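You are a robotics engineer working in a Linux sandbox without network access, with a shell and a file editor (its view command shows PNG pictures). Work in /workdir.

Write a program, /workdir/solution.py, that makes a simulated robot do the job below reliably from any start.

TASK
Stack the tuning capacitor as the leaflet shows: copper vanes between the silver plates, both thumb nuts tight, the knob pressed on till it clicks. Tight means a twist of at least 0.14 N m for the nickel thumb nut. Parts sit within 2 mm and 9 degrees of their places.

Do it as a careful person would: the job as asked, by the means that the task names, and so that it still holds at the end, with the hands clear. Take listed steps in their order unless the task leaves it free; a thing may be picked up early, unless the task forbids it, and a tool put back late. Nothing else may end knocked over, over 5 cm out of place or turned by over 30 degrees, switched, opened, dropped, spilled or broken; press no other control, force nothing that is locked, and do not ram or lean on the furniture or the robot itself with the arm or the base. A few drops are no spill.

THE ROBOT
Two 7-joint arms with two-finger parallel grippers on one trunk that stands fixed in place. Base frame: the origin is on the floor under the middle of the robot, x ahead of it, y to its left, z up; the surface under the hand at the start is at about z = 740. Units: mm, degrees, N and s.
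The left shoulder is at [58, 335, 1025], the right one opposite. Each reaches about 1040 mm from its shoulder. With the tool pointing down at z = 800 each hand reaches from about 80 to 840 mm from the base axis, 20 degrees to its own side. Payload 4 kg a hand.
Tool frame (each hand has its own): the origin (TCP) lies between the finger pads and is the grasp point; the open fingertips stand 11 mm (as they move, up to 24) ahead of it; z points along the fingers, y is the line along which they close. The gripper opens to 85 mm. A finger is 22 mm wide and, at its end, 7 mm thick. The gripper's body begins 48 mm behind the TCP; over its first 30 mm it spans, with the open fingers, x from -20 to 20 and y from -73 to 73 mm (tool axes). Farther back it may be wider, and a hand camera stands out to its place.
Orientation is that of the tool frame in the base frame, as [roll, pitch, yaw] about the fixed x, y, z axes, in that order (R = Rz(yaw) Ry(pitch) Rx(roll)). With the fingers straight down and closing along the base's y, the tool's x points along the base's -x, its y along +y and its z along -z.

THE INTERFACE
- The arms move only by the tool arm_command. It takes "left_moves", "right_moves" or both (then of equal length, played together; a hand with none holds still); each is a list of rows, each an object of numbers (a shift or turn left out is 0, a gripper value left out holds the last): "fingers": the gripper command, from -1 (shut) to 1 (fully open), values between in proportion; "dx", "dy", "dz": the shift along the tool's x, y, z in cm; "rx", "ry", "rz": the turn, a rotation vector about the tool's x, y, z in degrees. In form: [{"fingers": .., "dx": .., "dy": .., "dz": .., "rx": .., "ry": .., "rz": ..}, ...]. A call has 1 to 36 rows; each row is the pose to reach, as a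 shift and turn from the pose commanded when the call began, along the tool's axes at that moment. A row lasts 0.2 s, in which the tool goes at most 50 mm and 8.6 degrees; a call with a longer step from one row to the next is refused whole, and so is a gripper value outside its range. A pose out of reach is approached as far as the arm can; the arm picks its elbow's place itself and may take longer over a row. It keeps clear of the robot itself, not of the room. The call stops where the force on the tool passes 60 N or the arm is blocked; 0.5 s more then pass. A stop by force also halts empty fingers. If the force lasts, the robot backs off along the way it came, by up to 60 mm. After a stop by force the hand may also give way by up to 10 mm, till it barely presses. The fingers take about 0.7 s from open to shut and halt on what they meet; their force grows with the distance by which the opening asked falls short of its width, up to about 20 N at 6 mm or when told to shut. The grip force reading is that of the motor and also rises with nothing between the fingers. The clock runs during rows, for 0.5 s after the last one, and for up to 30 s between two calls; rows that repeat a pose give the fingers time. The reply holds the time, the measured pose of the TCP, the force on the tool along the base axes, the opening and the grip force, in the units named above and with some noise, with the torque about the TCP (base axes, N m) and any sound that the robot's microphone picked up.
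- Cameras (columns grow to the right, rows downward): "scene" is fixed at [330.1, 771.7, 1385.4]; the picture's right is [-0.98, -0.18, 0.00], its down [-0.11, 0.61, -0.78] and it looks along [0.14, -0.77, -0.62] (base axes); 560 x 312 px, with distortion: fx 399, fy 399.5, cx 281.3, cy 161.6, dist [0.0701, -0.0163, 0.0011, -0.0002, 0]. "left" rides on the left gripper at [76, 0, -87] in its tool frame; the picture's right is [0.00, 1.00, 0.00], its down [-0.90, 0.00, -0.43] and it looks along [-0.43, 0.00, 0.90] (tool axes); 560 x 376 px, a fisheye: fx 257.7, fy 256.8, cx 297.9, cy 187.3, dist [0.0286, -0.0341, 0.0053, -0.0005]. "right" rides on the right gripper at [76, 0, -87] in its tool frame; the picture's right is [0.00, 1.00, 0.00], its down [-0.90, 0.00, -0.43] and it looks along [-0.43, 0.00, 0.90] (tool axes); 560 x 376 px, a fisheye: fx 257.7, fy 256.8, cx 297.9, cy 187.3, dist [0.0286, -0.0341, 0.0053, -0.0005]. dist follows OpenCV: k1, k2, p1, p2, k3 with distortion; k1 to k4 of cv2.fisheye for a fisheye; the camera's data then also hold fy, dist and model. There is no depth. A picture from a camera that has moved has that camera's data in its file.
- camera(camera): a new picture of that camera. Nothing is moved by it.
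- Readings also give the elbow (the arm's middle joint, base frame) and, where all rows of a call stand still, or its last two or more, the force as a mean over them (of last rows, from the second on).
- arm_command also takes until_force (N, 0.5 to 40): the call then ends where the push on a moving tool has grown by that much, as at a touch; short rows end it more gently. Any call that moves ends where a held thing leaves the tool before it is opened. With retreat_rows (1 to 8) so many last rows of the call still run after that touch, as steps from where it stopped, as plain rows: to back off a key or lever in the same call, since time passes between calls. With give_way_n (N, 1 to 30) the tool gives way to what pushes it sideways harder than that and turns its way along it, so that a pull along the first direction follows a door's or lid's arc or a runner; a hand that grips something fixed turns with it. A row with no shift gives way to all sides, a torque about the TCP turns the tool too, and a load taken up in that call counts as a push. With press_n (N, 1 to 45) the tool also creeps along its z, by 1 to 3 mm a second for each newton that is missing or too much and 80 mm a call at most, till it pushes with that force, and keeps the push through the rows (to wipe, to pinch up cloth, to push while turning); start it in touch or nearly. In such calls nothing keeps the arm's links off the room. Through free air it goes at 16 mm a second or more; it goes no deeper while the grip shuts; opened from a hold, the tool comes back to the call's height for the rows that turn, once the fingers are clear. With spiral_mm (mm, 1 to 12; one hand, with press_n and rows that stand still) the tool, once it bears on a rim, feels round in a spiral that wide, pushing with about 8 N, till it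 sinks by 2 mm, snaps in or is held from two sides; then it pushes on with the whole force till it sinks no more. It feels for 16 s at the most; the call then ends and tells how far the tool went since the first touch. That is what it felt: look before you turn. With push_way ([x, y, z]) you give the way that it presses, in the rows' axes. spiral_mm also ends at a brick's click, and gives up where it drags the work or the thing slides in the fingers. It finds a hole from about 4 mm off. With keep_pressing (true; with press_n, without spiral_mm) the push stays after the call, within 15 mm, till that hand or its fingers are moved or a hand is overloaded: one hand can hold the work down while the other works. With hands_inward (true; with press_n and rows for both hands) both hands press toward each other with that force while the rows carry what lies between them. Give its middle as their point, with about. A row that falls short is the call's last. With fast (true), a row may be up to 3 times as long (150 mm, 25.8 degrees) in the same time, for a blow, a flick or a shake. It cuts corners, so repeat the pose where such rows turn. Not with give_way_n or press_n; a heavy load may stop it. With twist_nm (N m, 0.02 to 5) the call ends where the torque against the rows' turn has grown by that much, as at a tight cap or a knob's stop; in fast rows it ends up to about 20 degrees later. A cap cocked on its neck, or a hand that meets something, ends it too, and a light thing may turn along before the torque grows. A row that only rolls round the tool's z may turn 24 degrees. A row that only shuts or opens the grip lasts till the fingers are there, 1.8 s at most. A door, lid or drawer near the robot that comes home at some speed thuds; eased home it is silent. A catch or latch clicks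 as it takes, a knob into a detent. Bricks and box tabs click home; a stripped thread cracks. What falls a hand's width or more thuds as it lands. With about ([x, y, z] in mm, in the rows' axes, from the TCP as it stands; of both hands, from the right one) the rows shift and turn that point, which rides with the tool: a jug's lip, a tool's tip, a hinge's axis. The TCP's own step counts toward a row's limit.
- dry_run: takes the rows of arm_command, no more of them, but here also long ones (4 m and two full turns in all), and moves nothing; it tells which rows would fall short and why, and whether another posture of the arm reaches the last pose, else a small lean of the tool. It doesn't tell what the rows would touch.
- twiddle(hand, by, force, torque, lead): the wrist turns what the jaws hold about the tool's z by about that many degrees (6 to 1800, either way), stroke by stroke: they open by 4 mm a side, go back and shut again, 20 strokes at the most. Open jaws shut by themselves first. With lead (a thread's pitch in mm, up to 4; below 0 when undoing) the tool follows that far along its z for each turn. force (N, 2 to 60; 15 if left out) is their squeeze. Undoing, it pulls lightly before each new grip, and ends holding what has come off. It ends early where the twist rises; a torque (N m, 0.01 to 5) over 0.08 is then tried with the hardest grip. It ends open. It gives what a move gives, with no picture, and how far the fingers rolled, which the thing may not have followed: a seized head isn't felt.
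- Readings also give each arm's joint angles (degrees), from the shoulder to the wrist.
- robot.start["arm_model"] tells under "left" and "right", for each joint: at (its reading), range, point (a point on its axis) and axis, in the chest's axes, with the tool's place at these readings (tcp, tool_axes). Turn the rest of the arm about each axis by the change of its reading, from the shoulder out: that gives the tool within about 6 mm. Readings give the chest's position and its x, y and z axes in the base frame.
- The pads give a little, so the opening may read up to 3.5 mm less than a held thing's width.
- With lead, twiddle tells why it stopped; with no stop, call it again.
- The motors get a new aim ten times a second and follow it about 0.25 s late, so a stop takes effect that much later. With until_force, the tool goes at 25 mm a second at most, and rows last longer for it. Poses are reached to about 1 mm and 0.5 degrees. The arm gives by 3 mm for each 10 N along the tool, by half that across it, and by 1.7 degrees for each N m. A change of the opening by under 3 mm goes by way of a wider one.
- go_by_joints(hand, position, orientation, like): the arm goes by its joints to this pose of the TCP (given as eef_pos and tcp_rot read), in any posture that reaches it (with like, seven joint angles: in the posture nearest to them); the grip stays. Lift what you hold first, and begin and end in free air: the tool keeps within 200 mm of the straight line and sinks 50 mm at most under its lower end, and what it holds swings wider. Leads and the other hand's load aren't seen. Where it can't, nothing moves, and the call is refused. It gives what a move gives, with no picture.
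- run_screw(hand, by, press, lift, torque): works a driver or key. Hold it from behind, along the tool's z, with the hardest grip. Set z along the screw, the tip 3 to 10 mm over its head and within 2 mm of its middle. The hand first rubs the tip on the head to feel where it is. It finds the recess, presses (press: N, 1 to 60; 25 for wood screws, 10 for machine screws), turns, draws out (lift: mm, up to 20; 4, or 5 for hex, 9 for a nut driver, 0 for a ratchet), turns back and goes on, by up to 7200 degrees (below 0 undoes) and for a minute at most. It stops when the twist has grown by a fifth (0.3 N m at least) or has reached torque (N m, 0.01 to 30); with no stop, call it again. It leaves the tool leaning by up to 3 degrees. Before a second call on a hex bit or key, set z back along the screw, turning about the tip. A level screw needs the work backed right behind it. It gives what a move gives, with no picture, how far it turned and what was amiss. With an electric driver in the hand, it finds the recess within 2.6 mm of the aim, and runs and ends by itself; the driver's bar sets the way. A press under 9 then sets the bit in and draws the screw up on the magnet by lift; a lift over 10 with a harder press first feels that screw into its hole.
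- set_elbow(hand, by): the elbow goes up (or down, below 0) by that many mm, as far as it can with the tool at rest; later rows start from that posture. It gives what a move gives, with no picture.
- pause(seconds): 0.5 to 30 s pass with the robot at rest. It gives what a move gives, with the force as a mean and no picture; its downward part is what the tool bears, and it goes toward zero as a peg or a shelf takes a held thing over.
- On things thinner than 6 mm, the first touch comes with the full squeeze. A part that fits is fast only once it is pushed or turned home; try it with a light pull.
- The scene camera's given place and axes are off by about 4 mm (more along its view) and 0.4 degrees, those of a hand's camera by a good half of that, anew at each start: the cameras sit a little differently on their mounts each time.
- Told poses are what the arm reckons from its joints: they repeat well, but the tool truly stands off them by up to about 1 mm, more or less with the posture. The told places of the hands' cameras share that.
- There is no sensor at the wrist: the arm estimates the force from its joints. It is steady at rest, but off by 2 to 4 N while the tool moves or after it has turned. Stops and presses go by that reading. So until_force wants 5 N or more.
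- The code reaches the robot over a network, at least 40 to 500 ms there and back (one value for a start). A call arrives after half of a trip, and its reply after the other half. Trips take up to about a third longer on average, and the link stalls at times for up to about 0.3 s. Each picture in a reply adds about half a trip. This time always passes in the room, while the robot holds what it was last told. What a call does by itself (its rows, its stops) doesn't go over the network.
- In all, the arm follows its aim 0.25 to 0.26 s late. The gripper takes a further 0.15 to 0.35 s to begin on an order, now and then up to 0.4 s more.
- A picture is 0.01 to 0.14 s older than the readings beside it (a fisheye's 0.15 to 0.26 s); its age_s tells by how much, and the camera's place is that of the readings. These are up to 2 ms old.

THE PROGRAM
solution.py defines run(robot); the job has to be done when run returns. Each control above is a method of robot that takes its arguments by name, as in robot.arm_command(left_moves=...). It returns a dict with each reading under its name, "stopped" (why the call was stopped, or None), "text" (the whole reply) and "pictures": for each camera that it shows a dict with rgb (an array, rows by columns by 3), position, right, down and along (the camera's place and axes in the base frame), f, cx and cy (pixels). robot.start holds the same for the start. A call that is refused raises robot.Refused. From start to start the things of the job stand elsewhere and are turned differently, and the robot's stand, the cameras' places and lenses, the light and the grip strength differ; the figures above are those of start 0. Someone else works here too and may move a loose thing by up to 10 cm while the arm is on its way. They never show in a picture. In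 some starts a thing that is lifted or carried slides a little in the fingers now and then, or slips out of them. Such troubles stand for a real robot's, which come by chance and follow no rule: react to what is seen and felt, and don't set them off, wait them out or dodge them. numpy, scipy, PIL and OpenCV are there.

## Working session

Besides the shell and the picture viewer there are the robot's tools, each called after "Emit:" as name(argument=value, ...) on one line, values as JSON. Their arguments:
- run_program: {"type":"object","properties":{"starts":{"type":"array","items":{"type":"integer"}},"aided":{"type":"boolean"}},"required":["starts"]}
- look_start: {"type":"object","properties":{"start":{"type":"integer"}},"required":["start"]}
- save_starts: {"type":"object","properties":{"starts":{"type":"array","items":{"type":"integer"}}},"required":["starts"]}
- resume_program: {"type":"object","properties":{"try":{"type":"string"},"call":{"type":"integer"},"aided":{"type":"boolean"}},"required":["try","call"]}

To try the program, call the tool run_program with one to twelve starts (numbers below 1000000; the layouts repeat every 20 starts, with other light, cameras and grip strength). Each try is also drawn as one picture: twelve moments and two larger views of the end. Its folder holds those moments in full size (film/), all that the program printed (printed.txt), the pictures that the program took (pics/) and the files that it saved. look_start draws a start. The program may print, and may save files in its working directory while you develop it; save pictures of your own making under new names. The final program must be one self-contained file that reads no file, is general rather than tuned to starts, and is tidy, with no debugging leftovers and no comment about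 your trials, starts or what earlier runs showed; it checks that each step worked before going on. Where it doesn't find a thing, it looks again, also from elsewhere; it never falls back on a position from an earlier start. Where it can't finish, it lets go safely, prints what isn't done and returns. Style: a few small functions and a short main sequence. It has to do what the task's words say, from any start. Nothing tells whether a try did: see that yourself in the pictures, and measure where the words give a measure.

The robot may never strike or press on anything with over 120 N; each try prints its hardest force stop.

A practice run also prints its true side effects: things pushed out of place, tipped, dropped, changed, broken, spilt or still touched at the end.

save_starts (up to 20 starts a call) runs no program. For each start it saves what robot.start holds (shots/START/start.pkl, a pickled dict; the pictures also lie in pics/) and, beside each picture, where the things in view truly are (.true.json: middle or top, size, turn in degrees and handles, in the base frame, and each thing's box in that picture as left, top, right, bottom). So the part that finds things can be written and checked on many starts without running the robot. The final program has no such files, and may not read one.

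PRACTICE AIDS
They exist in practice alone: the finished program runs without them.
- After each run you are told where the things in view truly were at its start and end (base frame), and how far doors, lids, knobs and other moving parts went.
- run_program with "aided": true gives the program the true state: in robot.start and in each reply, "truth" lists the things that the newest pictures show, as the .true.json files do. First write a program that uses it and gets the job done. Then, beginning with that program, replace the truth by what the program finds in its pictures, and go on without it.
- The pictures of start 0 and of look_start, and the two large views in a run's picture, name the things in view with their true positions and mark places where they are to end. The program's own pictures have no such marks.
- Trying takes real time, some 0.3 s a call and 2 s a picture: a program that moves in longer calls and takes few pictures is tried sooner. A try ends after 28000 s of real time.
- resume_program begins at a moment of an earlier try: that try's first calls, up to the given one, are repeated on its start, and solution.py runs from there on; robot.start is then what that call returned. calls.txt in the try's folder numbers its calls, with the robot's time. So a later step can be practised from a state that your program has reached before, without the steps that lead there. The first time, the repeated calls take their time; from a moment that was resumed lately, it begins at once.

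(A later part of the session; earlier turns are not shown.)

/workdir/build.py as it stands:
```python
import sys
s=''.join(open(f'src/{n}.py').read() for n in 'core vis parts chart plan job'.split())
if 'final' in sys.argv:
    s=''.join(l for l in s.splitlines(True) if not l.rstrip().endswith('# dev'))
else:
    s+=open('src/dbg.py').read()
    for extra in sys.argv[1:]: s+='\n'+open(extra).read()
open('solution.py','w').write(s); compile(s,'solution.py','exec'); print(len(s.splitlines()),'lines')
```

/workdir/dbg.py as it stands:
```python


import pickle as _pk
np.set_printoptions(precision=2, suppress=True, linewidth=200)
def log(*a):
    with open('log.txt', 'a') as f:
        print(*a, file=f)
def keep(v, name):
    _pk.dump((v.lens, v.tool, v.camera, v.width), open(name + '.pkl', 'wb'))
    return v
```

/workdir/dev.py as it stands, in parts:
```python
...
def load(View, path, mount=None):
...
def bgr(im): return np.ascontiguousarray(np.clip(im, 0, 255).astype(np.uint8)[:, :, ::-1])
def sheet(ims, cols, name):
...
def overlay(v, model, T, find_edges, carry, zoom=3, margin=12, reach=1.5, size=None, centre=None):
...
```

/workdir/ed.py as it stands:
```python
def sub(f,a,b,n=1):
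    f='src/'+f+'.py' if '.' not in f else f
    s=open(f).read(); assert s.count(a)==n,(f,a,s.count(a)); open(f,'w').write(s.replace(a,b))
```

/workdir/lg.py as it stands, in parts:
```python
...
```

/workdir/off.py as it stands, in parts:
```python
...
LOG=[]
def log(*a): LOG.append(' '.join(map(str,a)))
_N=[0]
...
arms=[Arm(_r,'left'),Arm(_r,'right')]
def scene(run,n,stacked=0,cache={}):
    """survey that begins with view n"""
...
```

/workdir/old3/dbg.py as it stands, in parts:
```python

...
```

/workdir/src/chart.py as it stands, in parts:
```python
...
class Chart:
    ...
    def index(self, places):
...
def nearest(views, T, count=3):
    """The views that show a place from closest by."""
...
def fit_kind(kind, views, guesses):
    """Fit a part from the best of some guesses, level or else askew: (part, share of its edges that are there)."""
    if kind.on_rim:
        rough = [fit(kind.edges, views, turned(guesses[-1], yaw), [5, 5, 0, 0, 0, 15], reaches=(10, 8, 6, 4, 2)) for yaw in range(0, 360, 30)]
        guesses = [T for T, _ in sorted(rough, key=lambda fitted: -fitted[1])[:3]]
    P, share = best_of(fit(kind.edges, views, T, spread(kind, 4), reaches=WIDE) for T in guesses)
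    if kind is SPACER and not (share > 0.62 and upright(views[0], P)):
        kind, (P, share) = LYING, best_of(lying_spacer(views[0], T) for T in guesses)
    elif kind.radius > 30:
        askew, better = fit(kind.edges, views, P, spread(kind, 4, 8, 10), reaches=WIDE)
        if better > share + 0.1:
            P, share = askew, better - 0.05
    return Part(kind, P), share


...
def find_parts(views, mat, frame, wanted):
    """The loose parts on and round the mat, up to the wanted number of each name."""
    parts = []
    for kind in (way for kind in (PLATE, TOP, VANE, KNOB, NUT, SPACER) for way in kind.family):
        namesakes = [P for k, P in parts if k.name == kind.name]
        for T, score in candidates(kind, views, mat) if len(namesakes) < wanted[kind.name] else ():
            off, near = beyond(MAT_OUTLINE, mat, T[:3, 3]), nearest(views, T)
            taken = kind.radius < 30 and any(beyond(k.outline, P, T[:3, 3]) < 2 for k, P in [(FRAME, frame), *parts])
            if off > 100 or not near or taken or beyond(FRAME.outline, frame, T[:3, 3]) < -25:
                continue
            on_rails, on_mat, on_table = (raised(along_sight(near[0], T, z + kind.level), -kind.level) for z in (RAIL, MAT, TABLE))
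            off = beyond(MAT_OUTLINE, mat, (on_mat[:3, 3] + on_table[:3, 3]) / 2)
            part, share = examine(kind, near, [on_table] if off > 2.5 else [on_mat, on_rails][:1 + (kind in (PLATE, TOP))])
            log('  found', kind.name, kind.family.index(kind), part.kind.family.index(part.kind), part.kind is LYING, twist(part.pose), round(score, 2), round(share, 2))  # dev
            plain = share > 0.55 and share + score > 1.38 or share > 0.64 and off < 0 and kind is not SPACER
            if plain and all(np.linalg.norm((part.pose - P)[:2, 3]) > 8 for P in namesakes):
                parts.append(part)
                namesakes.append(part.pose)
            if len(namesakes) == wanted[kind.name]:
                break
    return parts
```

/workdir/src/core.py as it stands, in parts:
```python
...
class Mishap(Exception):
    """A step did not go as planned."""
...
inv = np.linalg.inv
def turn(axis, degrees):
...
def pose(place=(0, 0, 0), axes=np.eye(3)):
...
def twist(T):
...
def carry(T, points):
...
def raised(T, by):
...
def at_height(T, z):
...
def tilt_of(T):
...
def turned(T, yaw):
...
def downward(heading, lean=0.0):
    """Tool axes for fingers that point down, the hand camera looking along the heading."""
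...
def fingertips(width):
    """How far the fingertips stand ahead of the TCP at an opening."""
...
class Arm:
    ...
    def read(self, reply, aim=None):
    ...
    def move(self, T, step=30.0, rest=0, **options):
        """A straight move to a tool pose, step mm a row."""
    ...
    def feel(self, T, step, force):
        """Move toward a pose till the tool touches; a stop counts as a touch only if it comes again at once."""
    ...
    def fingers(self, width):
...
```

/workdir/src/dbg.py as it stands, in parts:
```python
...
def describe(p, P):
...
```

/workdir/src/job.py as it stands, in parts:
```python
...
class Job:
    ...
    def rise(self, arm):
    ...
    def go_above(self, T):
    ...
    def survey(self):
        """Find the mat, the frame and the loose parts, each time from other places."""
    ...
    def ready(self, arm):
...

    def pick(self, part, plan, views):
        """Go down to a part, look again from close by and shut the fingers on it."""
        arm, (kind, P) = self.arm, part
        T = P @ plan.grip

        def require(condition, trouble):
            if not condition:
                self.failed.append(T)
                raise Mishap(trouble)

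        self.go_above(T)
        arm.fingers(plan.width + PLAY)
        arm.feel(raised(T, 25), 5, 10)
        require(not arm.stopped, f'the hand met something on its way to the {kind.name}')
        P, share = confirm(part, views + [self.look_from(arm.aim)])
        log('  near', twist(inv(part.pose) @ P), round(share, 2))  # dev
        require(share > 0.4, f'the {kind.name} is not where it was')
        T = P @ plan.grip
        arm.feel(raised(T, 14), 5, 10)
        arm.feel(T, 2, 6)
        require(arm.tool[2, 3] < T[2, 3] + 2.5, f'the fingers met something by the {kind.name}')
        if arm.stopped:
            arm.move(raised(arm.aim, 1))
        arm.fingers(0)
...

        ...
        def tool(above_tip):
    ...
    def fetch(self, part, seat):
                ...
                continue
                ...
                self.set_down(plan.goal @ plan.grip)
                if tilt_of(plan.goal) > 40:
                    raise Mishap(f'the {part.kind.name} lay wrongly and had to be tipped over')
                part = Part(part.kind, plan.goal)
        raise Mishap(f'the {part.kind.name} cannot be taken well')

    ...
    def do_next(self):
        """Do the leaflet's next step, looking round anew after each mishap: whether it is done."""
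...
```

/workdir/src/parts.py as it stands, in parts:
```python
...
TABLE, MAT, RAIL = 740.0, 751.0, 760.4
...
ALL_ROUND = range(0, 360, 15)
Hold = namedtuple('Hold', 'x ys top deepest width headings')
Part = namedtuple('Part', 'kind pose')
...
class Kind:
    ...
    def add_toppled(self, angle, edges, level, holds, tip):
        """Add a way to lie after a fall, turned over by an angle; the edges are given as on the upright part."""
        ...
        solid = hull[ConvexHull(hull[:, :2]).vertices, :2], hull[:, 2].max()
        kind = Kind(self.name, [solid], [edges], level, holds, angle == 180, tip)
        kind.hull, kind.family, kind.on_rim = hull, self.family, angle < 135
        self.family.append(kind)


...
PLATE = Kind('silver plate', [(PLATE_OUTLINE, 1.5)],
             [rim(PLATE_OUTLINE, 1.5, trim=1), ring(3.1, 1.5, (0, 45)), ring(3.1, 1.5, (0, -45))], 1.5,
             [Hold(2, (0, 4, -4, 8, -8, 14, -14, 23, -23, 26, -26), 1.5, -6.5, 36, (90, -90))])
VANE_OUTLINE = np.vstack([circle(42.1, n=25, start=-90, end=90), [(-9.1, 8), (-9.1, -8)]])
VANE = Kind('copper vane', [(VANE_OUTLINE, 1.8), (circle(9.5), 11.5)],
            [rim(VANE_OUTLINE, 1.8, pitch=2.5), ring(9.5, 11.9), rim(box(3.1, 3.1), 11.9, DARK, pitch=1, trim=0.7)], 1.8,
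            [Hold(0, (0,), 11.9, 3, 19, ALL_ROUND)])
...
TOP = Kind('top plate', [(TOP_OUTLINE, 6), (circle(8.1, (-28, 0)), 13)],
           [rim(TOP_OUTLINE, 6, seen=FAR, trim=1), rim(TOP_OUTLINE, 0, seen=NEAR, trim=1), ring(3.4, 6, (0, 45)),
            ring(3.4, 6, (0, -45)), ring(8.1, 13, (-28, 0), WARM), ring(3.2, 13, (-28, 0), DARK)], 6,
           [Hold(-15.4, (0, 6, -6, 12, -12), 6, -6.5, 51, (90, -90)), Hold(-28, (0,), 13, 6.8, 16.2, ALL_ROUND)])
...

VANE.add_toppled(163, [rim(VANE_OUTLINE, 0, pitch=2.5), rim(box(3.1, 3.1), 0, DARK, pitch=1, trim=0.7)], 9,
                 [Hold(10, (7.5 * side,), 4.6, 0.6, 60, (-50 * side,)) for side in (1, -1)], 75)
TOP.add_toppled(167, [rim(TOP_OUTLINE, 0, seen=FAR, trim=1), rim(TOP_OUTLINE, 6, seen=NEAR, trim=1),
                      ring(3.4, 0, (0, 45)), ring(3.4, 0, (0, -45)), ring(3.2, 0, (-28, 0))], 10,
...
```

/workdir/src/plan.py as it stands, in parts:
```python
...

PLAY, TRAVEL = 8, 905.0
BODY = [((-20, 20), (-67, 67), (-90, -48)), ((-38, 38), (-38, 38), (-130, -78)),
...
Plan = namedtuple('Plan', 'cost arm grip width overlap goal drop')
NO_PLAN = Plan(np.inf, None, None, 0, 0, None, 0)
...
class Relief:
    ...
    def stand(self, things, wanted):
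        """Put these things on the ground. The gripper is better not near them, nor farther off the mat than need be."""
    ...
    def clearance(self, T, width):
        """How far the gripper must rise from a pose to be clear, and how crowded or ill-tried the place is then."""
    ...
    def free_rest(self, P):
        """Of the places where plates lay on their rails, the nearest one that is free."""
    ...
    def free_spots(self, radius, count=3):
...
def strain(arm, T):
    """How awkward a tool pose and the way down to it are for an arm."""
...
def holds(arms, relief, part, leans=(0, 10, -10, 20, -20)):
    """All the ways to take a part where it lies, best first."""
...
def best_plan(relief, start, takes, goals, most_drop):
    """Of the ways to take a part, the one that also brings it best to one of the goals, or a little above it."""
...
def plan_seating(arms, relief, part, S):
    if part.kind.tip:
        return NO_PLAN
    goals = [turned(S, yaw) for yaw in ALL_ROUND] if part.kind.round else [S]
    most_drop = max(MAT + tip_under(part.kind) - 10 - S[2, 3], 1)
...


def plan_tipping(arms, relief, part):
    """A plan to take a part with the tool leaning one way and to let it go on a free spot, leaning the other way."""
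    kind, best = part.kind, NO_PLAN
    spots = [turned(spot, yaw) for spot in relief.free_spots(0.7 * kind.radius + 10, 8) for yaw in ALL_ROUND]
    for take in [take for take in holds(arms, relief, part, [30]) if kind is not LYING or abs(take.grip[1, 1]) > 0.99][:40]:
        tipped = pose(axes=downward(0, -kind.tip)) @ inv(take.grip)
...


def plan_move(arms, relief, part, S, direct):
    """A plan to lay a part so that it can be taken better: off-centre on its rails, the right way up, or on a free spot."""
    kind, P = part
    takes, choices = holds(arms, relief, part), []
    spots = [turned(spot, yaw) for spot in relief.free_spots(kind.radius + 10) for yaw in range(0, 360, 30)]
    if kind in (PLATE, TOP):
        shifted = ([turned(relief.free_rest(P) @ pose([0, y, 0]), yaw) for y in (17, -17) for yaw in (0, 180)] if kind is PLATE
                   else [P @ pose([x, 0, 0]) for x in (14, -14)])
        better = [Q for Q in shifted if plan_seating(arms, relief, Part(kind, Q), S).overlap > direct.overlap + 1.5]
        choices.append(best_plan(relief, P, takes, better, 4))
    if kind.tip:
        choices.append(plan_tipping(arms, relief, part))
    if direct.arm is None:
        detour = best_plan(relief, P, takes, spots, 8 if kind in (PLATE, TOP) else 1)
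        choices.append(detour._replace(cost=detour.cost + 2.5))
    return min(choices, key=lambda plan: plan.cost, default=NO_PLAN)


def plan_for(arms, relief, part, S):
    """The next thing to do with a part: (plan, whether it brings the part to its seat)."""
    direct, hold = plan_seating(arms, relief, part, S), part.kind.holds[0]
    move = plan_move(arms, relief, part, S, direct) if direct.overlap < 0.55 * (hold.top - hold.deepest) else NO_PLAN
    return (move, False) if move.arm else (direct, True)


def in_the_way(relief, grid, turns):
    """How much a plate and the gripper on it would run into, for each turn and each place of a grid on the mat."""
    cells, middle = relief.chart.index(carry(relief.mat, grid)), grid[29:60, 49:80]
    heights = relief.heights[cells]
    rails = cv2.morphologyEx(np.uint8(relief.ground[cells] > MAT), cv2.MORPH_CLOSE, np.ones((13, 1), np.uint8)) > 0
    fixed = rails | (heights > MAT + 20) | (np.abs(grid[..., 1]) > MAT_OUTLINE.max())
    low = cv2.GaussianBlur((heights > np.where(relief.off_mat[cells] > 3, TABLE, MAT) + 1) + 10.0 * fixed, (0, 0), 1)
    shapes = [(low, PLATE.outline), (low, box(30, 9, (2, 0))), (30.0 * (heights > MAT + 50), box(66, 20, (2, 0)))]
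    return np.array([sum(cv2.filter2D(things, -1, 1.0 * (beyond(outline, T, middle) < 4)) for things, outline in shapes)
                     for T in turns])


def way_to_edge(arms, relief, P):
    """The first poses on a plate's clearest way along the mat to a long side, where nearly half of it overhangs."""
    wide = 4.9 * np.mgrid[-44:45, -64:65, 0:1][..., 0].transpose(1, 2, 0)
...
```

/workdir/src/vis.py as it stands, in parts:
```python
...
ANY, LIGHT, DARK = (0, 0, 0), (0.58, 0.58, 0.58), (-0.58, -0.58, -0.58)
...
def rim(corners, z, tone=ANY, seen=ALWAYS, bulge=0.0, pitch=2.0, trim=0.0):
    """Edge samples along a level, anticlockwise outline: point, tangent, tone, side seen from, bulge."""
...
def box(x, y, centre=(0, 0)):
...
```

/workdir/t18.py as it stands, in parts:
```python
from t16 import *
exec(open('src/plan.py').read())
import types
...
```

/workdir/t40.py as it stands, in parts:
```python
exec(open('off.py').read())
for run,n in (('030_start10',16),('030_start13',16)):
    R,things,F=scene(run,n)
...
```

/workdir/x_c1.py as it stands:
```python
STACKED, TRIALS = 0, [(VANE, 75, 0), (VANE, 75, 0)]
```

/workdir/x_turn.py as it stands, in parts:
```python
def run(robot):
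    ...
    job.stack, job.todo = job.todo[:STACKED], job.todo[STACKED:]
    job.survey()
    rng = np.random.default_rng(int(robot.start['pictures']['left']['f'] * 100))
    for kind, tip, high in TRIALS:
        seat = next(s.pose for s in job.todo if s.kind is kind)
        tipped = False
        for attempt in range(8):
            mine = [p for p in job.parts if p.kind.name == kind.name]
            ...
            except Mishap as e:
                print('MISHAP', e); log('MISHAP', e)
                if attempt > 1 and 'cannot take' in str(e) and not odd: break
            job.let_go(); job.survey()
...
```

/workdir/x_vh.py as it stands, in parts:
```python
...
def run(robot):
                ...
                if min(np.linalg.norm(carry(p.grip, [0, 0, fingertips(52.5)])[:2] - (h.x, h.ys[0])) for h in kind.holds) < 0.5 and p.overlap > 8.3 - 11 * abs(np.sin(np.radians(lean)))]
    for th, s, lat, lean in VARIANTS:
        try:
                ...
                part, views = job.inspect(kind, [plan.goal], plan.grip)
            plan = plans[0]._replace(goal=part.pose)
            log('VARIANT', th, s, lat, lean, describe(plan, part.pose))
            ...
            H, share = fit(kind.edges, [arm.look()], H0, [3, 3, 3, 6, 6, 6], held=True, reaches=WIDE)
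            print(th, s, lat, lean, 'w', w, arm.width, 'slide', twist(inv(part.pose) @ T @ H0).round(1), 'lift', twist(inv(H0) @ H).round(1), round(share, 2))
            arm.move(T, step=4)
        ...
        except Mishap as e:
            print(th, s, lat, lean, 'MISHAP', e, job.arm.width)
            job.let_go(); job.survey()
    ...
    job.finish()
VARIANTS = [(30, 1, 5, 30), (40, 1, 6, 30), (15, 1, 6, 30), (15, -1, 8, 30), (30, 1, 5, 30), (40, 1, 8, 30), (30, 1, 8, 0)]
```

Emit:
resume_program(try="030_start10", call=82)

```text
start 10: the program ran to its end; ended at 704 s after 305 calls; force stops 0; side effects: none; picture: runs/031_start10/film.png
truly, at the start (base frame, mm): capacitor frame middle [556.0, 35.0, 802.0], turned -90.0 degrees; fixed plate middle [425.0, 230.0, 761.0], turned -90.0 degrees; brass spacer middle [726.0, 85.0, 745.0], turned 89.0 degrees; brass spacer middle [377.0, 280.0, 756.0], turned 127.0 degrees; copper moving vane middle [405.0, -154.0, 757.0], turned 92.0 degrees; fixed plate middle [495.0, 230.0, 761.0], turned -90.0 degrees; brass spacer middle [341.0, 95.0, 745.0], turned -62.0 degrees; brass spacer middle [408.0, 41.0, 756.0], turned 57.0 degrees; copper moving vane middle [514.0, -170.0, 757.0], turned -90.0 degrees; fixed plate middle [565.0, 230.0, 761.0], turned -90.0 degrees; brass spacer middle [343.0, 309.0, 745.0], turned 88.0 degrees; brass spacer middle [731.0, -107.0, 746.0], turned -11.0 degrees; copper moving vane middle [602.0, -170.0, 757.0], turned -90.0 degrees; fixed plate middle [635.0, 230.0, 761.0], turned -90.0 degrees; brass spacer middle [384.0, 213.0, 756.0], turned -174.0 degrees; brass spacer middle [444.0, 117.0, 756.0], turned -33.0 degrees
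truly, at the end (base frame, mm): capacitor frame middle [556.0, 35.0, 802.0], turned -90.0 degrees; fixed plate middle [425.0, 230.0, 761.0], turned -90.0 degrees; brass spacer middle [726.0, 85.0, 745.0], turned 89.0 degrees; brass spacer middle [377.0, 280.0, 756.0], turned 127.0 degrees; copper moving vane middle [405.0, -154.0, 757.0], turned 92.0 degrees; fixed plate middle [495.0, 230.0, 761.0], turned -90.0 degrees; brass spacer middle [341.0, 95.0, 745.0], turned -62.0 degrees; brass spacer middle [357.0, 45.0, 746.0], turned 89.0 degrees; copper moving vane middle [514.0, -170.0, 757.0], turned -90.0 degrees; fixed plate middle [565.0, 230.0, 761.0], turned -90.0 degrees; brass spacer middle [343.0, 309.0, 745.0], turned 88.0 degrees; brass spacer middle [731.0, -107.0, 746.0], turned -11.0 degrees; copper moving vane middle [402.0, 50.0, 755.0], turned -83.0 degrees; fixed plate middle [635.0, 230.0, 761.0], turned -90.0 degrees; brass spacer middle [384.0, 213.0, 756.0], turned -174.0 degrees; brass spacer middle [444.0, 117.0, 756.0], turned -33.0 degrees
30 1 5 30 w 52.4 52.4 slide [ 0.1 -0.2  0.   0.   0.2  0.3] lift [-0.6 -0.4 -0.7  0.2  1.  -0.9] 0.86
40 1 6 30 MISHAP the fingers did not take the copper vane 0.0
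15 1 6 30 MISHAP the fingers did not take the copper vane 0.0
15 -1 8 30 w 52.0 51.1 slide [ 0.2 -0.4 -0.9 -0.   0.1  0.5] lift [ 0.   1.   0.1  1.  -1.7  1.7] 0.75
30 1 5 30 MISHAP the fingers did not take the copper vane 0.0
40 1 8 30 MISHAP the fingers did not take the copper vane 0.0
30 1 8 0 w 52.4 52.4 slide [ 0.3  0.1  0.4 -0.2  0.1 -0.6] lift [-0.4 -0.8 -0.1 -2.1 -1.2  1.1] 0.88
```

```bash
cd /workdir && python lg.py 031 10 | sed 's/ | ways [^|]*//g' | cut -c1-330; grep -n "view\|MISHAP\|VARIANT" runs/031_start10/trace.txt | grep -B0 -A3 VARIANT | grep -v "^--" | awk '{printf "%s ", $0; if (NR%4==0) print ""}' | sed 's/  */ /g' | cut -c1-60,110-200
```

```text
frame [555.4 35.0 749.3 0 0 -0.06] 0.82
calibrate left [555.7 35.1 751. 0 0 -0.11] 0.84 [0.64 -0.74 -2.6 -0.02 -0.15 0.03]| ways [0.92, 0.79]| ways [0.93, 0.8]| ways [0.89, 0.41, 0.58]
VARIANT 30 1 5 30 [448. 50. 751.] r c3.0 w52.5 ov12.9 at[6. 20.] h-19/l30>h-19/l30 drop0.0 v12
calibrate right [555.9 35.0 751. 0 0 0.04] 0.84 [0.28 -1.3 2.6 -0.04 0.18 0.02]| inspect vane 75 [-0.04 -0.49 0 0 0 0.07] 0.99 | near [0.11 -0.17 0.31] 0.82 | held [-0.14 -0.25 -0.01 0 0 0.4] 0.72 width 52.4 28.6| inspect vane 75 [0.02 0.48 0 0 0 -0.31] 0.93
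VARIANT 40 1 6 30 [447. 50. 751.] r c0.9 w52.5 ov12.8 at[2. -22.] h91/l30>h91/l30 drop0.0 v22| inspect vane 75 [0.33 0.49 0 0 0 0.04] 0.95 | near [0.04 0.27 0.44 0 0 -0.2] 0.76
frame [555.9 35.1 751.1 0 0 0.13] 0.75| ways [0.96, 0.79]| ways [0.46, 0.96]| ways [0.86, 0.49, 0.64]
VARIANT 15 1 6 30 [440. 8. 751.] r c1.3 w52.5 ov12.9 at[11. 19.] h-66/l30>h-66/l30 drop0.0 v31| ways [0.68, 0.89] | inspect vane 75 [-0.04 0.12 0 0 0 0.36] 0.89 | near [0.03 -0.31 0.6 0 0 -0.09] 0.71
frame [556.4 35.0 750.9 0 0 0.16] 0.86| ways [0.92, 0.76]| ways [0.41, 0.97]| ways [0.85, 0.48, 0.55]
VARIANT 15 -1 8 30 [402. 24. 751.] l c0.8 w52.5 ov12.9 at[15. 3.] h140/l30>h140/l30 drop0.0 v41| inspect vane 75 [0.64 -0.71 0 0 0 -0.23] 0.91 | near [-0.06 -0.35 -0.2 0 0 -0.25] 0.8 | held [0.04 0.24 0 0 0 0.8] 0.76 width 52.0 28.1| ways [0.5, 0.8] | inspect vane 75 [0.93 -1.2 0 0 0 1.9] 0.8
detour 29 [399. 25. 750.] l c0.9 w52.5 ov7.5 at[10. 15.] h157/l-0>h150/l0 drop0.0 v47| inspect vane 75 [-0.2 0.85 0 0 0 0.02] 0.93 | near [-0.06 -0.15 -0.17 0 0 -0.25] 0.76 | held [0.14 -0.45 0 0 0 -0.62] 0.75 width 52.4 28.5| inspect vane 75 [0.27 -0.02 0 0 0 1.3] 0.95
VARIANT 30 1 5 30 [452. 60. 751.] l c1.4 w52.5 ov12.9 at[6. -20.] h91/l30>h91/l30 drop0.0 v51| inspect vane 75 [-0.42 -0.8 0 0 0 -0.59] 0.81 | near [0.08 0.13 0.53 0 0 -0.32] 0.71
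frame [556.4 35. 751.3 0 0 -0.5] 0.81| ways [0.97, 0.81]| ways [0.49, 0.96]| ways [0.81, 0.51, 0.63]
VARIANT 40 1 8 30 [435. 17. 751.] r c2.1 w52.5 ov12.9 at[1. 24.] h-61/l30>h-61/l30 drop0.0 v60| inspect vane 75 [0 0.02 0 0 0 -0.86] 0.92 | near [-0.12 0.2 -0.34 0 0 -0.12] 0.45
frame [555.9 35.2 750.6 0 0 -0.36] 0.74| ways [0.91, 0.8]| ways [0.97, 0.81]| ways [0.82, 0.49, 0.57]
VARIANT 30 1 8 0 [418. 50. 751.] l c0.9 w52.5 ov8.4 at[10. -15.] h67/l0>h67/l0 drop0.0 v69| inspect vane 75 [0.31 -0.02 0 0 0 -0.77] 0.93 | near [0.05 0.12 0.43 0 0 -0.11] 0.87 | held [0.23 0.09 0 0 0 -0.42] 0.79 width 52.4 28.1| inspect vane 75 [-0.15 -0.94 0 0 0 1.] 0.97

69:VARIANT 30 1 5 30 [448. 50. 751.] r c3.0 w52.5 ov12.9 at[3 76: view 14 79: view 15 
115:VARIANT 40 1 6 30 [447. 50. 751.] r c0.9 w52.5 ov12.8 at23 126: view 24 138: view 25 
185:VARIANT 15 1 6 30 [440. 8. 751.] r c1.3 w52.5 ov12.9 at[32 193: view 33 200: view 34 
299:VARIANT 15 -1 8 30 [402. 24. 751.] l c0.8 w52.5 ov12.9 a 42 310: view 43 315: view 44 
364:VARIANT 30 1 5 30 [452. 60. 751.] l c1.4 w52.5 ov12.9 at52 375: view 53 386: view 54 
433:VARIANT 40 1 8 30 [435. 17. 751.] r c2.1 w52.5 ov12.9 at 61 445: view 62 457: view 63 
505:VARIANT 30 1 8 0 [418. 50. 751.] l c0.9 w52.5 ov8.4 at[ 516: view 71 521: view 72 
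```

```bash
cd /workdir && python - <<'EOF'
from ed import sub
sub('job',"        arm.feel(T, 2, 6)\n        require(arm.tool[2, 3] < T[2, 3] + 2.5","        arm.feel(raised(T, -1.2 * (plan.overlap < 2)), 2, 6)\n        require(arm.tool[2, 3] < T[2, 3] + 2.5")
sub('x_vh.py',"plan = plans[0]._replace(goal=part.pose)","plan = plans[0]._replace(goal=part.pose, overlap=1 if low else 5)")
sub('x_vh.py',"for th, s, lat, lean in VARIANTS:","for th, s, lat, lean, low in VARIANTS:")
sub('x_vh.py',"print(th, s, lat, lean, 'w'","print(th, s, lat, low, 'w'")
sub('x_vh.py',"print(th, s, lat, lean, 'MISHAP'","print(th, s, lat, low, 'MISHAP'")
sub('x_vh.py',"VARIANTS = [","VARIANTS = [(15, 1, -1, 30, 1), (15, -1, 3, 30, 1), (22, 1, -2, 30, 0), (22, -1, 2, 30, 0), (15, 1, -1, 30, 0), (15, -1, 3, 30, 0), (22, 1, -2, 30, 1), (22, -1, 2, 30, 1), (15, 1, -1, 30, 1), (15, -1, 3, 30, 1)]\nOLD = [")
EOF
python build.py x_vh.py
```

```text
1372 lines
```

Emit:
resume_program(try="030_start10", call=82)

```text
start 10: the program crashed; ended at 326 s after 90 calls; force stops 0; side effects: tc moving is still touched; picture: runs/032_start10/film.png
truly, at the start (base frame, mm): capacitor frame middle [556.0, 35.0, 802.0], turned -90.0 degrees; fixed plate middle [425.0, 230.0, 761.0], turned -90.0 degrees; brass spacer middle [726.0, 85.0, 745.0], turned 89.0 degrees; brass spacer middle [377.0, 280.0, 756.0], turned 127.0 degrees; copper moving vane middle [405.0, -154.0, 757.0], turned 92.0 degrees; fixed plate middle [495.0, 230.0, 761.0], turned -90.0 degrees; brass spacer middle [341.0, 95.0, 745.0], turned -62.0 degrees; brass spacer middle [408.0, 41.0, 756.0], turned 57.0 degrees; copper moving vane middle [514.0, -170.0, 757.0], turned -90.0 degrees; fixed plate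 middle [565.0, 230.0, 761.0], turned -90.0 degrees; brass spacer middle [343.0, 309.0, 745.0], turned 88.0 degrees; brass spacer middle [731.0, -107.0, 746.0], turned -11.0 degrees; copper moving vane middle [602.0, -170.0, 757.0], turned -90.0 degrees; fixed plate middle [635.0, 230.0, 761.0], turned -90.0 degrees; brass spacer middle [384.0, 213.0, 756.0], turned -174.0 degrees; brass spacer middle [444.0, 117.0, 756.0], turned -33.0 degrees
truly, at the end (base frame, mm): capacitor frame middle [556.0, 35.0, 802.0], turned -90.0 degrees; fixed plate middle [425.0, 230.0, 761.0], turned -90.0 degrees; brass spacer middle [726.0, 85.0, 745.0], turned 89.0 degrees; brass spacer middle [377.0, 280.0, 756.0], turned 127.0 degrees; copper moving vane middle [405.0, -154.0, 757.0], turned 92.0 degrees; fixed plate middle [495.0, 230.0, 761.0], turned -90.0 degrees; brass spacer middle [341.0, 95.0, 745.0], turned -62.0 degrees; brass spacer middle [391.0, 37.0, 756.0], turned 54.0 degrees; copper moving vane middle [514.0, -170.0, 757.0], turned -90.0 degrees; fixed plate middle [565.0, 230.0, 761.0], turned -90.0 degrees; brass spacer middle [343.0, 309.0, 745.0], turned 88.0 degrees; brass spacer middle [731.0, -107.0, 746.0], turned -11.0 degrees; copper moving vane middle [417.0, -492.0, 1054.0], turned 84.0 degrees; fixed plate middle [635.0, 230.0, 761.0], turned -90.0 degrees; brass spacer middle [384.0, 213.0, 756.0], turned -174.0 degrees; brass spacer middle [444.0, 117.0, 756.0], turned -33.0 degrees
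15 1 -1 1 MISHAP the fingers did not take the copper vane 25.6
Traceback (most recent call last):
  File "solution.py", line 1356, in run
    job.pick(part, plan, views)
    ~~~~~~~~^^^^^^^^^^^^^^^^^^^
  File "solution.py", line 1069, in pick
    require(abs(arm.width - plan.width) < 4.5, f'the fingers did not take the {kind.name}')
    ~~~~~~~^^^^^^^^^^^^^^^^^^^^^^^^^^^^^^^^^^^^^^^^^^^^^^^^^^^^^^^^^^^^^^^^^^^^^^^^^^^^^^^^
  File "solution.py", line 1053, in require
    raise Mishap(trouble)
<run_path>.Mishap: the fingers did not take the copper vane

During handling of the above exception, another exception occurred:

Traceback (most recent call last):
  File "solution.py", line 1367, in run
    part = next(p for p in job.parts if p.kind.tip == 75)
StopIteration
```

```bash
cd /workdir && grep -A32 VARIANT runs/032_start10/trace.txt | grep -v "ways" | sed 's/  */ /g' | cut -c1-130 | tail -16; python s1.py 032 10 2 2 18 19
```

```text
calibrate right [555.86 34.88 751. 0. 0. 0.17] 0.83 [-0.02 -1.41 2.6 -0.06 0.27 -0.08]
 . 267.4 r [630.5 23.5 905. ] w 85.2 F [-0.5 -0.3 1.1] 
 . 271.9 r [436.9 38.4 905.2] w 85.2 F [-3. -1.1 1.4] 
 . 273.0 r [437. 38.2 904.9] w 85.2 F [-2.5 -0.7 1.3] 
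 view 18
 inspect copper vane 75 [ 0.01 -0.77 0. 0. 0. 0.16] 0.95
 . 273.9 r [437.1 38.2 905. ] w 85.2 F [-2.4 -0.7 1.3] 
 . 275.1 r [436.8 39.1 904.9] w 61.2 F [-2.7 -0.9 1.5] 
 . 280.0 r [436.4 38.4 799.4] w 61.2 F [ 1.1 -1.1 0.3] 
 . 281.2 r [436.4 38.5 799.6] w 61.2 F [ 1.1 -0.9 0.2] 
 view 19
 near [-0.09 -0.06 0.25 0. 0. -0.02] 0.87
 . 282.5 r [436.4 39.2 788.7] w 61.2 F [-0.3 -0.1 -0.4] 
 . 284.6 r [436.5 39. 773.7] w 61.2 F [-0.3 -0.6 1. ] 
 . 286.4 r [439.4 44. 785.2] w 25.6 F [ 1.3 4. 16.6] 
 . 289.0 r [439.9 44.1 786.3] w 34.8 F [-0.1 1.1 -0.3] 
```

```bash
cd /workdir && cat > t41.py <<'EOF'
exec(open('off.py').read())
R,things,F=scene('030_start13',16)
part=next(p for p in things if p.kind.tip==75)
V=[load(View,f'runs/030_start13/v{i:03d}.pkl') for i in range(17,23)]
ims=[overlay(v,part.kind.edges,part.pose,find_edges,carry,zoom=3,size=(130,110)) for v in nearest(V,part.pose)]
c=R.chart; i,j=c.index(R.mat[:3,3])
im=bgr(c.rgb)[i-190:i+190,j-310:j+310][::-1,::-1].copy(); 
g=(R.ground>MAT)[i-190:i+190,j-310:j+310][::-1,::-1]; im[g]=(0,0,255)
sheet(ims,3,'v/a.png'); a=cv2.imread('v/a.png'); sheet([a,im],1,'v/s.png')
print([twist(p.pose).round().tolist() for p in things if p.kind is PLATE])
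P=next(p.pose for p in things if p.kind is PLATE)
ys=np.arange(-50,51); print([int(y) for y in ys if R.ground[c.index(carry(P,[-30,y,0]))]>MAT])
EOF
python t41.py
```

```text
[[324.0, 280.0, 760.0, 0.0, 0.0, 0.0], [394.0, 280.0, 760.0, 0.0, 0.0, -0.0], [534.0, 280.0, 760.0, 0.0, 0.0, 0.0], [464.0, 280.0, 760.0, 0.0, 0.0, 0.0]]
[]
```

View /workdir/v/s.png

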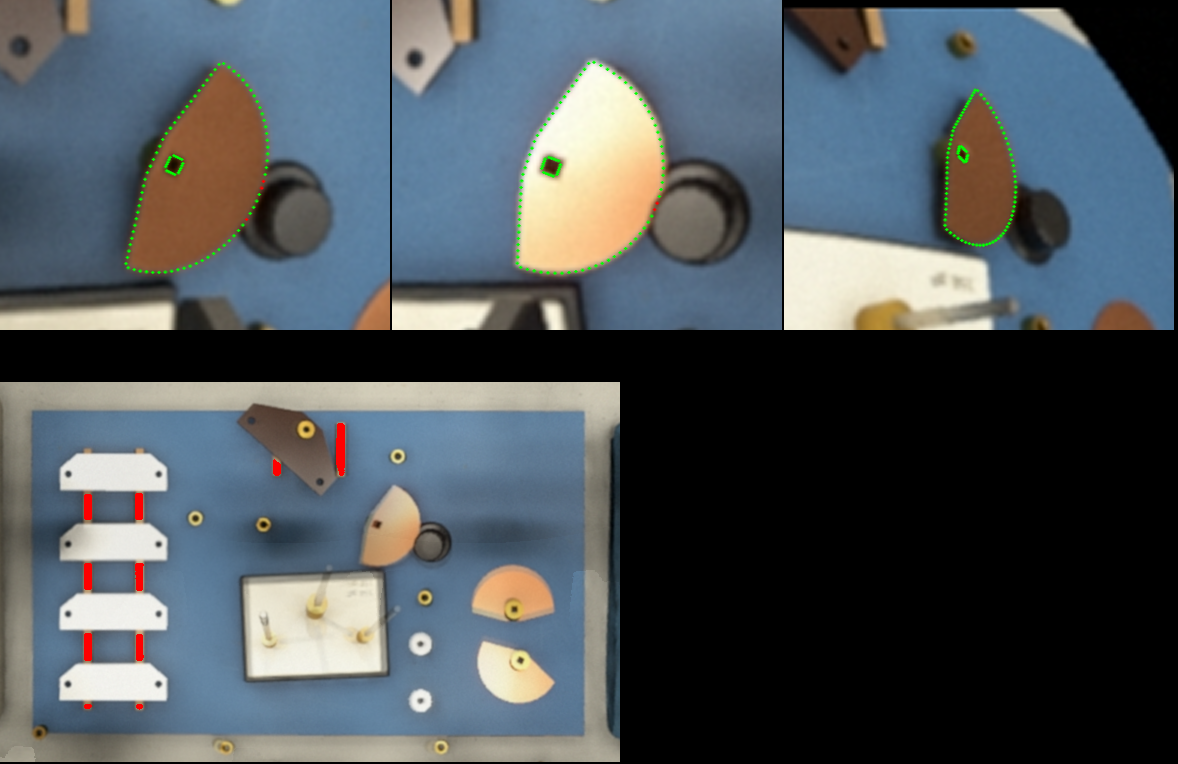

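```bash
cd /workdir && python - <<'EOF'
from ed import sub
sub('job',"        arm.feel(raised(T, -1.2 * (plan.overlap < 2)), 2, 6)\n","        arm.feel(T, 2, 6)\n")
sub('job',"""        require(abs(arm.width - plan.width) < 4.5, f'the fingers did not take the {kind.name}')
""","""        taken = abs(arm.width - plan.width) < 4.5
        if not taken:
            arm.fingers(max(arm.width, plan.width) + PLAY)
        require(taken, f'the fingers did not take the {kind.name}')
""")
sub('parts',"""level, holds, angle == 180, tip)
        kind.hull, kind.family, kind.on_rim = hull, self.family, angle < 135
        self.family.append(kind)
""","""level, holds, self.round and angle == 180, tip)
        kind.hull, kind.family, kind.on_rim = hull, self.family, angle < 135
        self.family.append(kind)
        return kind
""")
sub('parts',"""VANE.add_toppled(163, [rim(VANE_OUTLINE, 0, pitch=2.5), rim(box(3.1, 3.1), 0, DARK, pitch=1, trim=0.7)], 9,
                 [Hold(10, (7.5 * side,), 4.6, 0.6, 60, (-50 * side,)) for side in (1, -1)], 75)
""","""VANE_BACK = [rim(VANE_OUTLINE, 0, pitch=2.5), rim(box(3.1, 3.1), 0, DARK, pitch=1, trim=0.7)]
SLANTING = VANE.add_toppled(163, VANE_BACK, 9, [Hold(x, (y * side,), 4.6, 0.6, 52.5, ((angle - 90) * side, (angle + 90) * side))
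                                                for x, y, angle in ((9.7, 14.8, 30), (15, 4.1, 15)) for side in (1, -1)], 75)
VANE.add_toppled(180, VANE_BACK, 11, [Hold(16.3, (0,), 11, 1, 51.5, (90, -90))], 75)
""")
sub('chart',"[:1 + (kind in (PLATE, TOP))])","[:1 + (kind in (PLATE, TOP, VANE))])")
s=open('src/plan.py').read()
a=s.index('def plan_move'); b=s.index('def plan_for')
s=s[:a]+'''def plan_move(arms, relief, part, S, direct):
    """A plan to lay a part so that it can be taken better: on the rails, the right way up, or on a free spot."""
    kind, P = part
    takes, best = holds(arms, relief, part), NO_PLAN
    spots = [turned(spot, yaw) for spot in relief.free_spots(kind.radius + 10) for yaw in range(0, 360, 30)]
    if kind is SLANTING:
        return best_plan(relief, P, takes, [turned(relief.free_rest(P), yaw) @ pose([-15, 0, -2]) for yaw in (0, 180)], 1)
    if kind in (PLATE, TOP):
        shifted = ([turned(relief.free_rest(P) @ pose([0, y, 0]), yaw) for y in (17, -17) for yaw in (0, 180)] if kind is PLATE
                   else [P @ pose([x, 0, 0]) for x in (14, -14)])
        better = [Q for Q in shifted if plan_seating(arms, relief, Part(kind, Q), S).overlap > direct.overlap + 1.5]
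        best = best_plan(relief, P, takes, better, 4)
    if kind.tip:
        best = plan_tipping(arms, relief, part)
        spots = [Q for Q in spots[::12 if kind.round else 1] if best.cost > 8 and holds(arms, relief, Part(kind, Q), [30])]
        spots = [turned(Q, yaw) for Q in spots for yaw in (ALL_ROUND if kind.round else [0])]
    detour = best_plan(relief, P, takes, spots if direct.arm is None else [], 8 if kind in (PLATE, TOP) else 1)
    return min(best, detour._replace(cost=detour.cost + 2.5), key=lambda plan: plan.cost)


def plan_push(arms, relief, part):
    """A plan to push a part toward open ground with the shut fingers; its goal is where they end."""
    best, hull = NO_PLAN, carry(part.pose, part.kind.hull)
    middle = np.r_[hull[:, :2].mean(0), hull[:, 2].min() + 1 + fingertips(0)]
    for way, heading, arm in product(range(0, 360, 20), range(0, 360, 90), arms):
        ahead = turn('z', way)[:, 0]
        T = pose(middle - ahead * (np.max((middle - hull) @ ahead) + 16), downward(way + heading))
        path = [pose(ahead * share * PUSH) for share in (0, 0.3, 0.6, 1)]
        cost = strain(arm, T) + 0.4 * arms.index(arm)
        if cost < best.cost:
            rises, crowds = np.transpose([relief.clearance(Q @ T, 0) for Q in path])
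            ground = np.array([relief.wary[relief.chart.index(carry(Q, hull))] for Q in path[2:]])
            cost += rises.max() + crowds[0] + np.abs(ground - MAT).mean()
            if rises.max() < np.ptp(hull[:, 2]) - 3 and cost < best.cost:
                best = Plan(cost, arm, inv(part.pose) @ raised(T, rises.max()), 0, 0, path[-1] @ part.pose, 0)
    return best


'''+s[b:]
s=s.replace("PLAY, TRAVEL = 8, 905.0","PLAY, TRAVEL, PUSH = 8, 905.0, 50")
s=s.replace('"""A plan to push a part toward open ground with the shut fingers; its goal is where they end."""','"""A plan to push a part toward open ground with the shut fingers."""')
s=s.replace("""    spots = [turned(spot, yaw) for spot in relief.free_spots(0.7 * kind.radius + 10, 8) for yaw in ALL_ROUND]
""","""    spots = [turned(spot, yaw) for spot in relief.free_spots(0.7 * kind.radius + 10, 8) for yaw in ALL_ROUND]
""")
open('src/plan.py','w').write(s)
sub('job',"""                continue
            self.ready(plan.arm)
""","""                continue
            if plan.arm is None:
                self.push_clear(part)
            self.ready(plan.arm)
""")
sub('job',"""                if tilt_of(plan.goal) > 40:
                    raise Mishap(f'the {part.kind.name} lay wrongly and had to be tipped over')
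""","""                if part.kind.tip:
                    raise Mishap(f'the {part.kind.name} lay wrongly and had to be laid anew')
""")
sub('job',"""    def pick(self, part, plan, views):""",'''    def push_clear(self, part):
        """Push a part out of a place where the fingers cannot take it; it has to be found anew then."""
        plan = plan_push(self.arms, self.relief, part)
        log('  push', describe(plan, part.pose), plan.arm and plan.goal[:2, 3])  # dev
        self.ready(plan.arm)
        arm, T = self.arm, part.pose @ plan.grip
        self.failed.append(T)
        self.go_above(T)
        arm.fingers(0)
        arm.feel(raised(T, 14), 5, 10)
        arm.feel(T, 2, 6)
        if arm.tool[2, 3] < T[2, 3] + 2.5:
            arm.move(plan.goal @ plan.grip, step=3, until_force=8)
            arm.move(part.pose @ inv(plan.goal) @ arm.aim if False else arm.aim)
        self.rise(arm)
        raise Mishap(f'the {part.kind.name} lay too close to something and was pushed clear')

    def pick(self, part, plan, views):''')
sub('job',"            arm.move(part.pose @ inv(plan.goal) @ arm.aim if False else arm.aim)\n","")
EOF
cat > t40.py <<'EOF'
exec(open('off.py').read())
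for run,n in (('030_start10',16),('030_start13',16)):
    R,things,F=scene(run,n)
    part=next(p for p in things if p.kind.tip==75); 
    plates=[t for t in things if t.kind is PLATE]
    R.stand([t for t in things if t is not part and t is not plates[1]],part.pose)
    print(run,twist(part.pose),part.kind.family.index(part.kind),[l.split('ways')[1] for l in LOG if 'ways' in l][-12:])
    t=time.time(); p=plan_for(arms,R,part,F)[0]; print(describe(p,part.pose),p.arm and twist(p.goal),time.time()-t)
    t=time.time(); q=plan_push(arms,R,part); print(describe(q,part.pose),q.arm and twist(q.goal),time.time()-t)
    flat=Part(VANE.family[2],at_height(R.free_rest(part.pose),MAT)@pose([-14,0,0]))
    t=time.time(); p=plan_for(arms,R,flat,F)[0]; print(describe(p,flat.pose),p.arm and twist(p.goal),time.time()-t)
EOF
python t40.py
```

```text
030_start10 [ 447.2    50.07  751.     -0.     -0.   -139.14] 1 [' [0.92, 0.88]', ' [0.96, 0.8, 0.8]', ' [0.91, 0.81, 0.81]', ' [0.53, 0.98, 0.93]', ' [0.8, 0.22, 0.48]', ' [0.85, 0.51, 0.57]', ' [0.79, 0.46, 0.59]']
[447.  50. 751.] l c5.5 w52.5 ov2.1 at[15.  4.] h146/l-10>h105/l-10 drop0.0 v0 [577.61 229.85 758.4    0.     0.   179.88] 0.07861161231994629
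[447.  50. 751.] l c0.1 w0 ov0.0 at[ -1. -58.] h120/l0>h120/l0 drop0.0 v0 [ 472.2     6.77  751.     -0.     -0.   -139.14] 0.12419819831848145
[549. 230. 751.] r c3.5 w51.5 ov8.5 at[16.  8.] h90/l30>h135/l-75 drop3.8 v0 [ 596.1  -173.94  794.64  -98.89  -40.96   31.43] 0.42974853515625
030_start13 [ 484.15   15.95  750.56   -6.21   -4.11 -113.31] 1 [' [0.91, 0.81, 0.81]', ' [0.53, 0.98, 0.93]', ' [0.8, 0.22, 0.48]', ' [0.85, 0.51, 0.57]', ' [0.79, 0.46, 0.59]', ' [0.86, 0.78]', ' [0.95, 0.75, 0.74]', ' [0.95, 0.74, 0.74]', ' [0.41, 0.93, 0.93]', ' [0.67, 0.19, 0.42]', ' [0.85, 0.39, 0.52]', ' [0.84, 0.38, 0.54]']
NONE None 0.08150553703308105
[484.  16. 751.] l c0.6 w0 ov0.0 at[ 44. -38.] h110/l0>h110/l0 drop0.0 v0 [ 531.14   33.05  750.56   -6.21   -4.11 -113.31] 0.23029136657714844
[380. 280. 751.] l c2.5 w51.5 ov7.0 at[16.  5.] h90/l30>h-120/l-75 drop0.0 v0 [ 561.97  195.39  794.64  -33.66 -125.61   96.39] 0.21514034271240234
```

```bash
cd /workdir && python - <<'EOF'
from ed import sub
sub('chart',"P, share = askew, better - 0.05","P, share = askew, better - 0.02 - 0.004 * tilt_of(askew)")
sub('parts',"[Hold(x, (y * side,), 4.6, 0.6, 52.5,","[Hold(x, (y * side,), 3.4, 0.6, 52.5,")
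sub('x_turn.py',"    job.survey()\n    rng","    job.survey()\n    for _ in range(FIRST): job.do_next()\n    rng")
sub('x_turn.py',"if attempt > 1 and 'cannot take' in str(e) and not odd: break","if attempt > 1 and 'cannot take' in str(e): break")
sub('x_turn.py',"print('MISHAP', e); log('MISHAP', e)","print('M:', str(e)[4:]); log('MISHAP', e)")
sub('x_turn.py',"        for attempt in range(8):","        for attempt in range(7):")
open('x_c1.py','w').write("STACKED, FIRST, TRIALS = 0, 1, [(VANE, 75, 0), (VANE, 75, 0)]\n")
EOF
python t40.py | cut -c1-200; python build.py x_turn.py x_c1.py; grep -n "camera" runs/030_start13/calls.txt | sed -n 20,23p
```

```text
030_start10 [ 447.2    50.07  751.     -0.     -0.   -139.14] 1 [' [0.92, np.float64(0.87)]', ' [0.96, np.float64(0.77), np.float64(0.83)]', ' [0.91, np.float64(0.78), np.float64(0.84)]', ' [np.float6
NONE None 0.07241463661193848
[447.  50. 751.] l c0.1 w0 ov0.0 at[ -1. -58.] h120/l0>h120/l0 drop0.0 v0 [ 472.2     6.77  751.     -0.     -0.   -139.14] 0.11956071853637695
[549. 230. 751.] r c3.5 w51.5 ov8.5 at[16.  8.] h90/l30>h135/l-75 drop3.8 v0 [ 596.1  -173.94  794.64  -98.89  -40.96   31.43] 0.22752857208251953
030_start13 [ 484.15   15.95  750.56   -6.21   -4.11 -113.31] 1 [' [0.91, np.float64(0.78), np.float64(0.84)]', ' [np.float64(0.54), 0.98, np.float64(0.89)]', ' [0.8, 0.22, 0.48]', ' [0.85, 0.51, 0.57
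NONE None 0.0830378532409668
[484.  16. 751.] l c0.6 w0 ov0.0 at[ 44. -38.] h110/l0>h110/l0 drop0.0 v0 [ 531.14   33.05  750.56   -6.21   -4.11 -113.31] 0.23320341110229492
[380. 280. 751.] l c2.5 w51.5 ov7.0 at[16.  5.] h90/l30>h-120/l-75 drop0.0 v0 [ 561.97  195.39  794.64  -33.66 -125.61   96.39] 0.22019743919372559
1407 lines
76:76 164.1 s camera
79:79 167.4 s camera
82:82 171.3 s camera
86:86 184.3 s camera
```

Emit:
resume_program(try="030_start10", call=82)

```text
start 10: the program ran to its end; ended at 1121 s after 497 calls; force stops 0; side effects: none; picture: runs/033_start10/film.png
truly, at the start (base frame, mm): capacitor frame middle [556.0, 35.0, 802.0], turned -90.0 degrees; fixed plate middle [425.0, 230.0, 761.0], turned -90.0 degrees; brass spacer middle [726.0, 85.0, 745.0], turned 89.0 degrees; brass spacer middle [377.0, 280.0, 756.0], turned 127.0 degrees; copper moving vane middle [405.0, -154.0, 757.0], turned 92.0 degrees; fixed plate middle [495.0, 230.0, 761.0], turned -90.0 degrees; brass spacer middle [341.0, 95.0, 745.0], turned -62.0 degrees; brass spacer middle [408.0, 41.0, 756.0], turned 57.0 degrees; copper moving vane middle [514.0, -170.0, 757.0], turned -90.0 degrees; fixed plate middle [565.0, 230.0, 761.0], turned -90.0 degrees; brass spacer middle [343.0, 309.0, 745.0], turned 88.0 degrees; brass spacer middle [731.0, -107.0, 746.0], turned -11.0 degrees; copper moving vane middle [602.0, -170.0, 757.0], turned -90.0 degrees; fixed plate middle [635.0, 230.0, 761.0], turned -90.0 degrees; brass spacer middle [384.0, 213.0, 756.0], turned -174.0 degrees; brass spacer middle [444.0, 117.0, 756.0], turned -33.0 degrees
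truly, at the end (base frame, mm): capacitor frame middle [556.0, 35.0, 802.0], turned -90.0 degrees; fixed plate middle [425.0, 230.0, 761.0], turned -90.0 degrees; brass spacer middle [726.0, 85.0, 745.0], turned 89.0 degrees; brass spacer middle [377.0, 280.0, 756.0], turned 127.0 degrees; copper moving vane middle [405.0, -154.0, 757.0], turned 92.0 degrees; fixed plate middle [495.0, 230.0, 761.0], turned -90.0 degrees; brass spacer middle [341.0, 95.0, 745.0], turned -62.0 degrees; brass spacer middle [400.0, 40.0, 756.0], turned 58.0 degrees; copper moving vane middle [514.0, -170.0, 757.0], turned -90.0 degrees; fixed plate middle [573.0, 35.0, 784.0], turned -90.0 degrees; brass spacer middle [343.0, 309.0, 745.0], turned 88.0 degrees; brass spacer middle [731.0, -107.0, 746.0], turned -11.0 degrees; copper moving vane middle [417.0, 90.0, 755.0], turned -3.0 degrees; fixed plate middle [635.0, 230.0, 761.0], turned -90.0 degrees; brass spacer middle [384.0, 213.0, 756.0], turned -174.0 degrees; brass spacer middle [493.0, 162.0, 756.0], turned -36.0 degrees
copper vane 3 [(1, [448.0, 50.0, 751.0])] M: copper vane lay too close to something and was pushed clear
copper vane 3 [(1, [447.0, 91.0, 751.0])] M: copper vane lay too close to something and was pushed clear
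copper vane 3 [(1, [451.0, 69.0, 751.0])] M: copper vane lay too close to something and was pushed clear
copper vane 3 [(1, [440.0, 113.0, 751.0])] M: copper vane lay too close to something and was pushed clear
copper vane 3 [(1, [413.0, 150.0, 751.0])] M: copper vane lay too close to something and was pushed clear
copper vane 3 [(1, [435.0, 126.0, 751.0])] M: copper vane lay too close to something and was pushed clear
copper vane 3 [(1, [445.0, 82.0, 751.0])] M: copper vane lay too close to something and was pushed clear
copper vane 3 [(1, [458.0, 118.0, 751.0])] M: copper vane lay too close to something and was pushed clear
copper vane 3 [(1, [416.0, 95.0, 751.0])] M: copper vane lay too close to something and was pushed clear
copper vane 3 [(1, [410.0, 140.0, 751.0])] M: copper vane lay too close to something and was pushed clear
copper vane 3 [(1, [432.0, 101.0, 751.0])] M: copper vane lay too close to something and was pushed clear
copper vane 3 [(1, [425.0, 139.0, 751.0])] M: copper vane lay too close to something and was pushed clear
copper vane 3 [(1, [417.0, 115.0, 751.0])] M: copper vane lay too close to something and was pushed clear
copper vane 3 [(1, [439.0, 145.0, 751.0])] M: copper vane lay too close to something and was pushed clear
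```

```bash
cd /workdir && python - <<'EOF'
from ed import sub
sub('plan',"@ pose([-15, 0, -2]) for yaw in (0, 180)], 1)","@ pose([-15, 0, 0]) for yaw in (0, 180)], 2)")
sub('chart',"[round(share, 2) for _, share in fits]","[round(float(share), 2) for _, share in fits]")
EOF
grep -n "view\|^frame" runs/033_start10/trace.txt | grep -B7 frame | grep -A0 -B0 "view" | awk '{print $3}' | sed -n '1~7p' | tr '\n' ' '
cat > t40.py <<'EOF'
exec(open('off.py').read())
for n in sys.argv[2:]:
    R,things,F=scene(sys.argv[1],int(n),1)
    R.rests=[pose([425+70*i,230,RAIL]) for i in range(4)]
    part=next(p for p in things if p.kind.tip==75); 
    R.stand([t for t in things if t is not part],part.pose)
    takes=holds(arms,R,part); print(len(takes),twist(R.free_rest(part.pose)))
    for t in takes[:4]:
        print(round(t.cost,1),[(strain(t.arm,G@t.grip),R.clearance(G@t.grip,t.width)) for G in [turned(R.free_rest(part.pose), yaw) @ pose([-15, 0, 0]) for yaw in (0, 180)]])
    p=plan_for(arms,R,part,F)[0]; print(describe(p,part.pose),p.arm and twist(p.goal))
EOF
```

```text
1  29 35 41 47 53 59 65  78 84 90 96 102 108 114 
```

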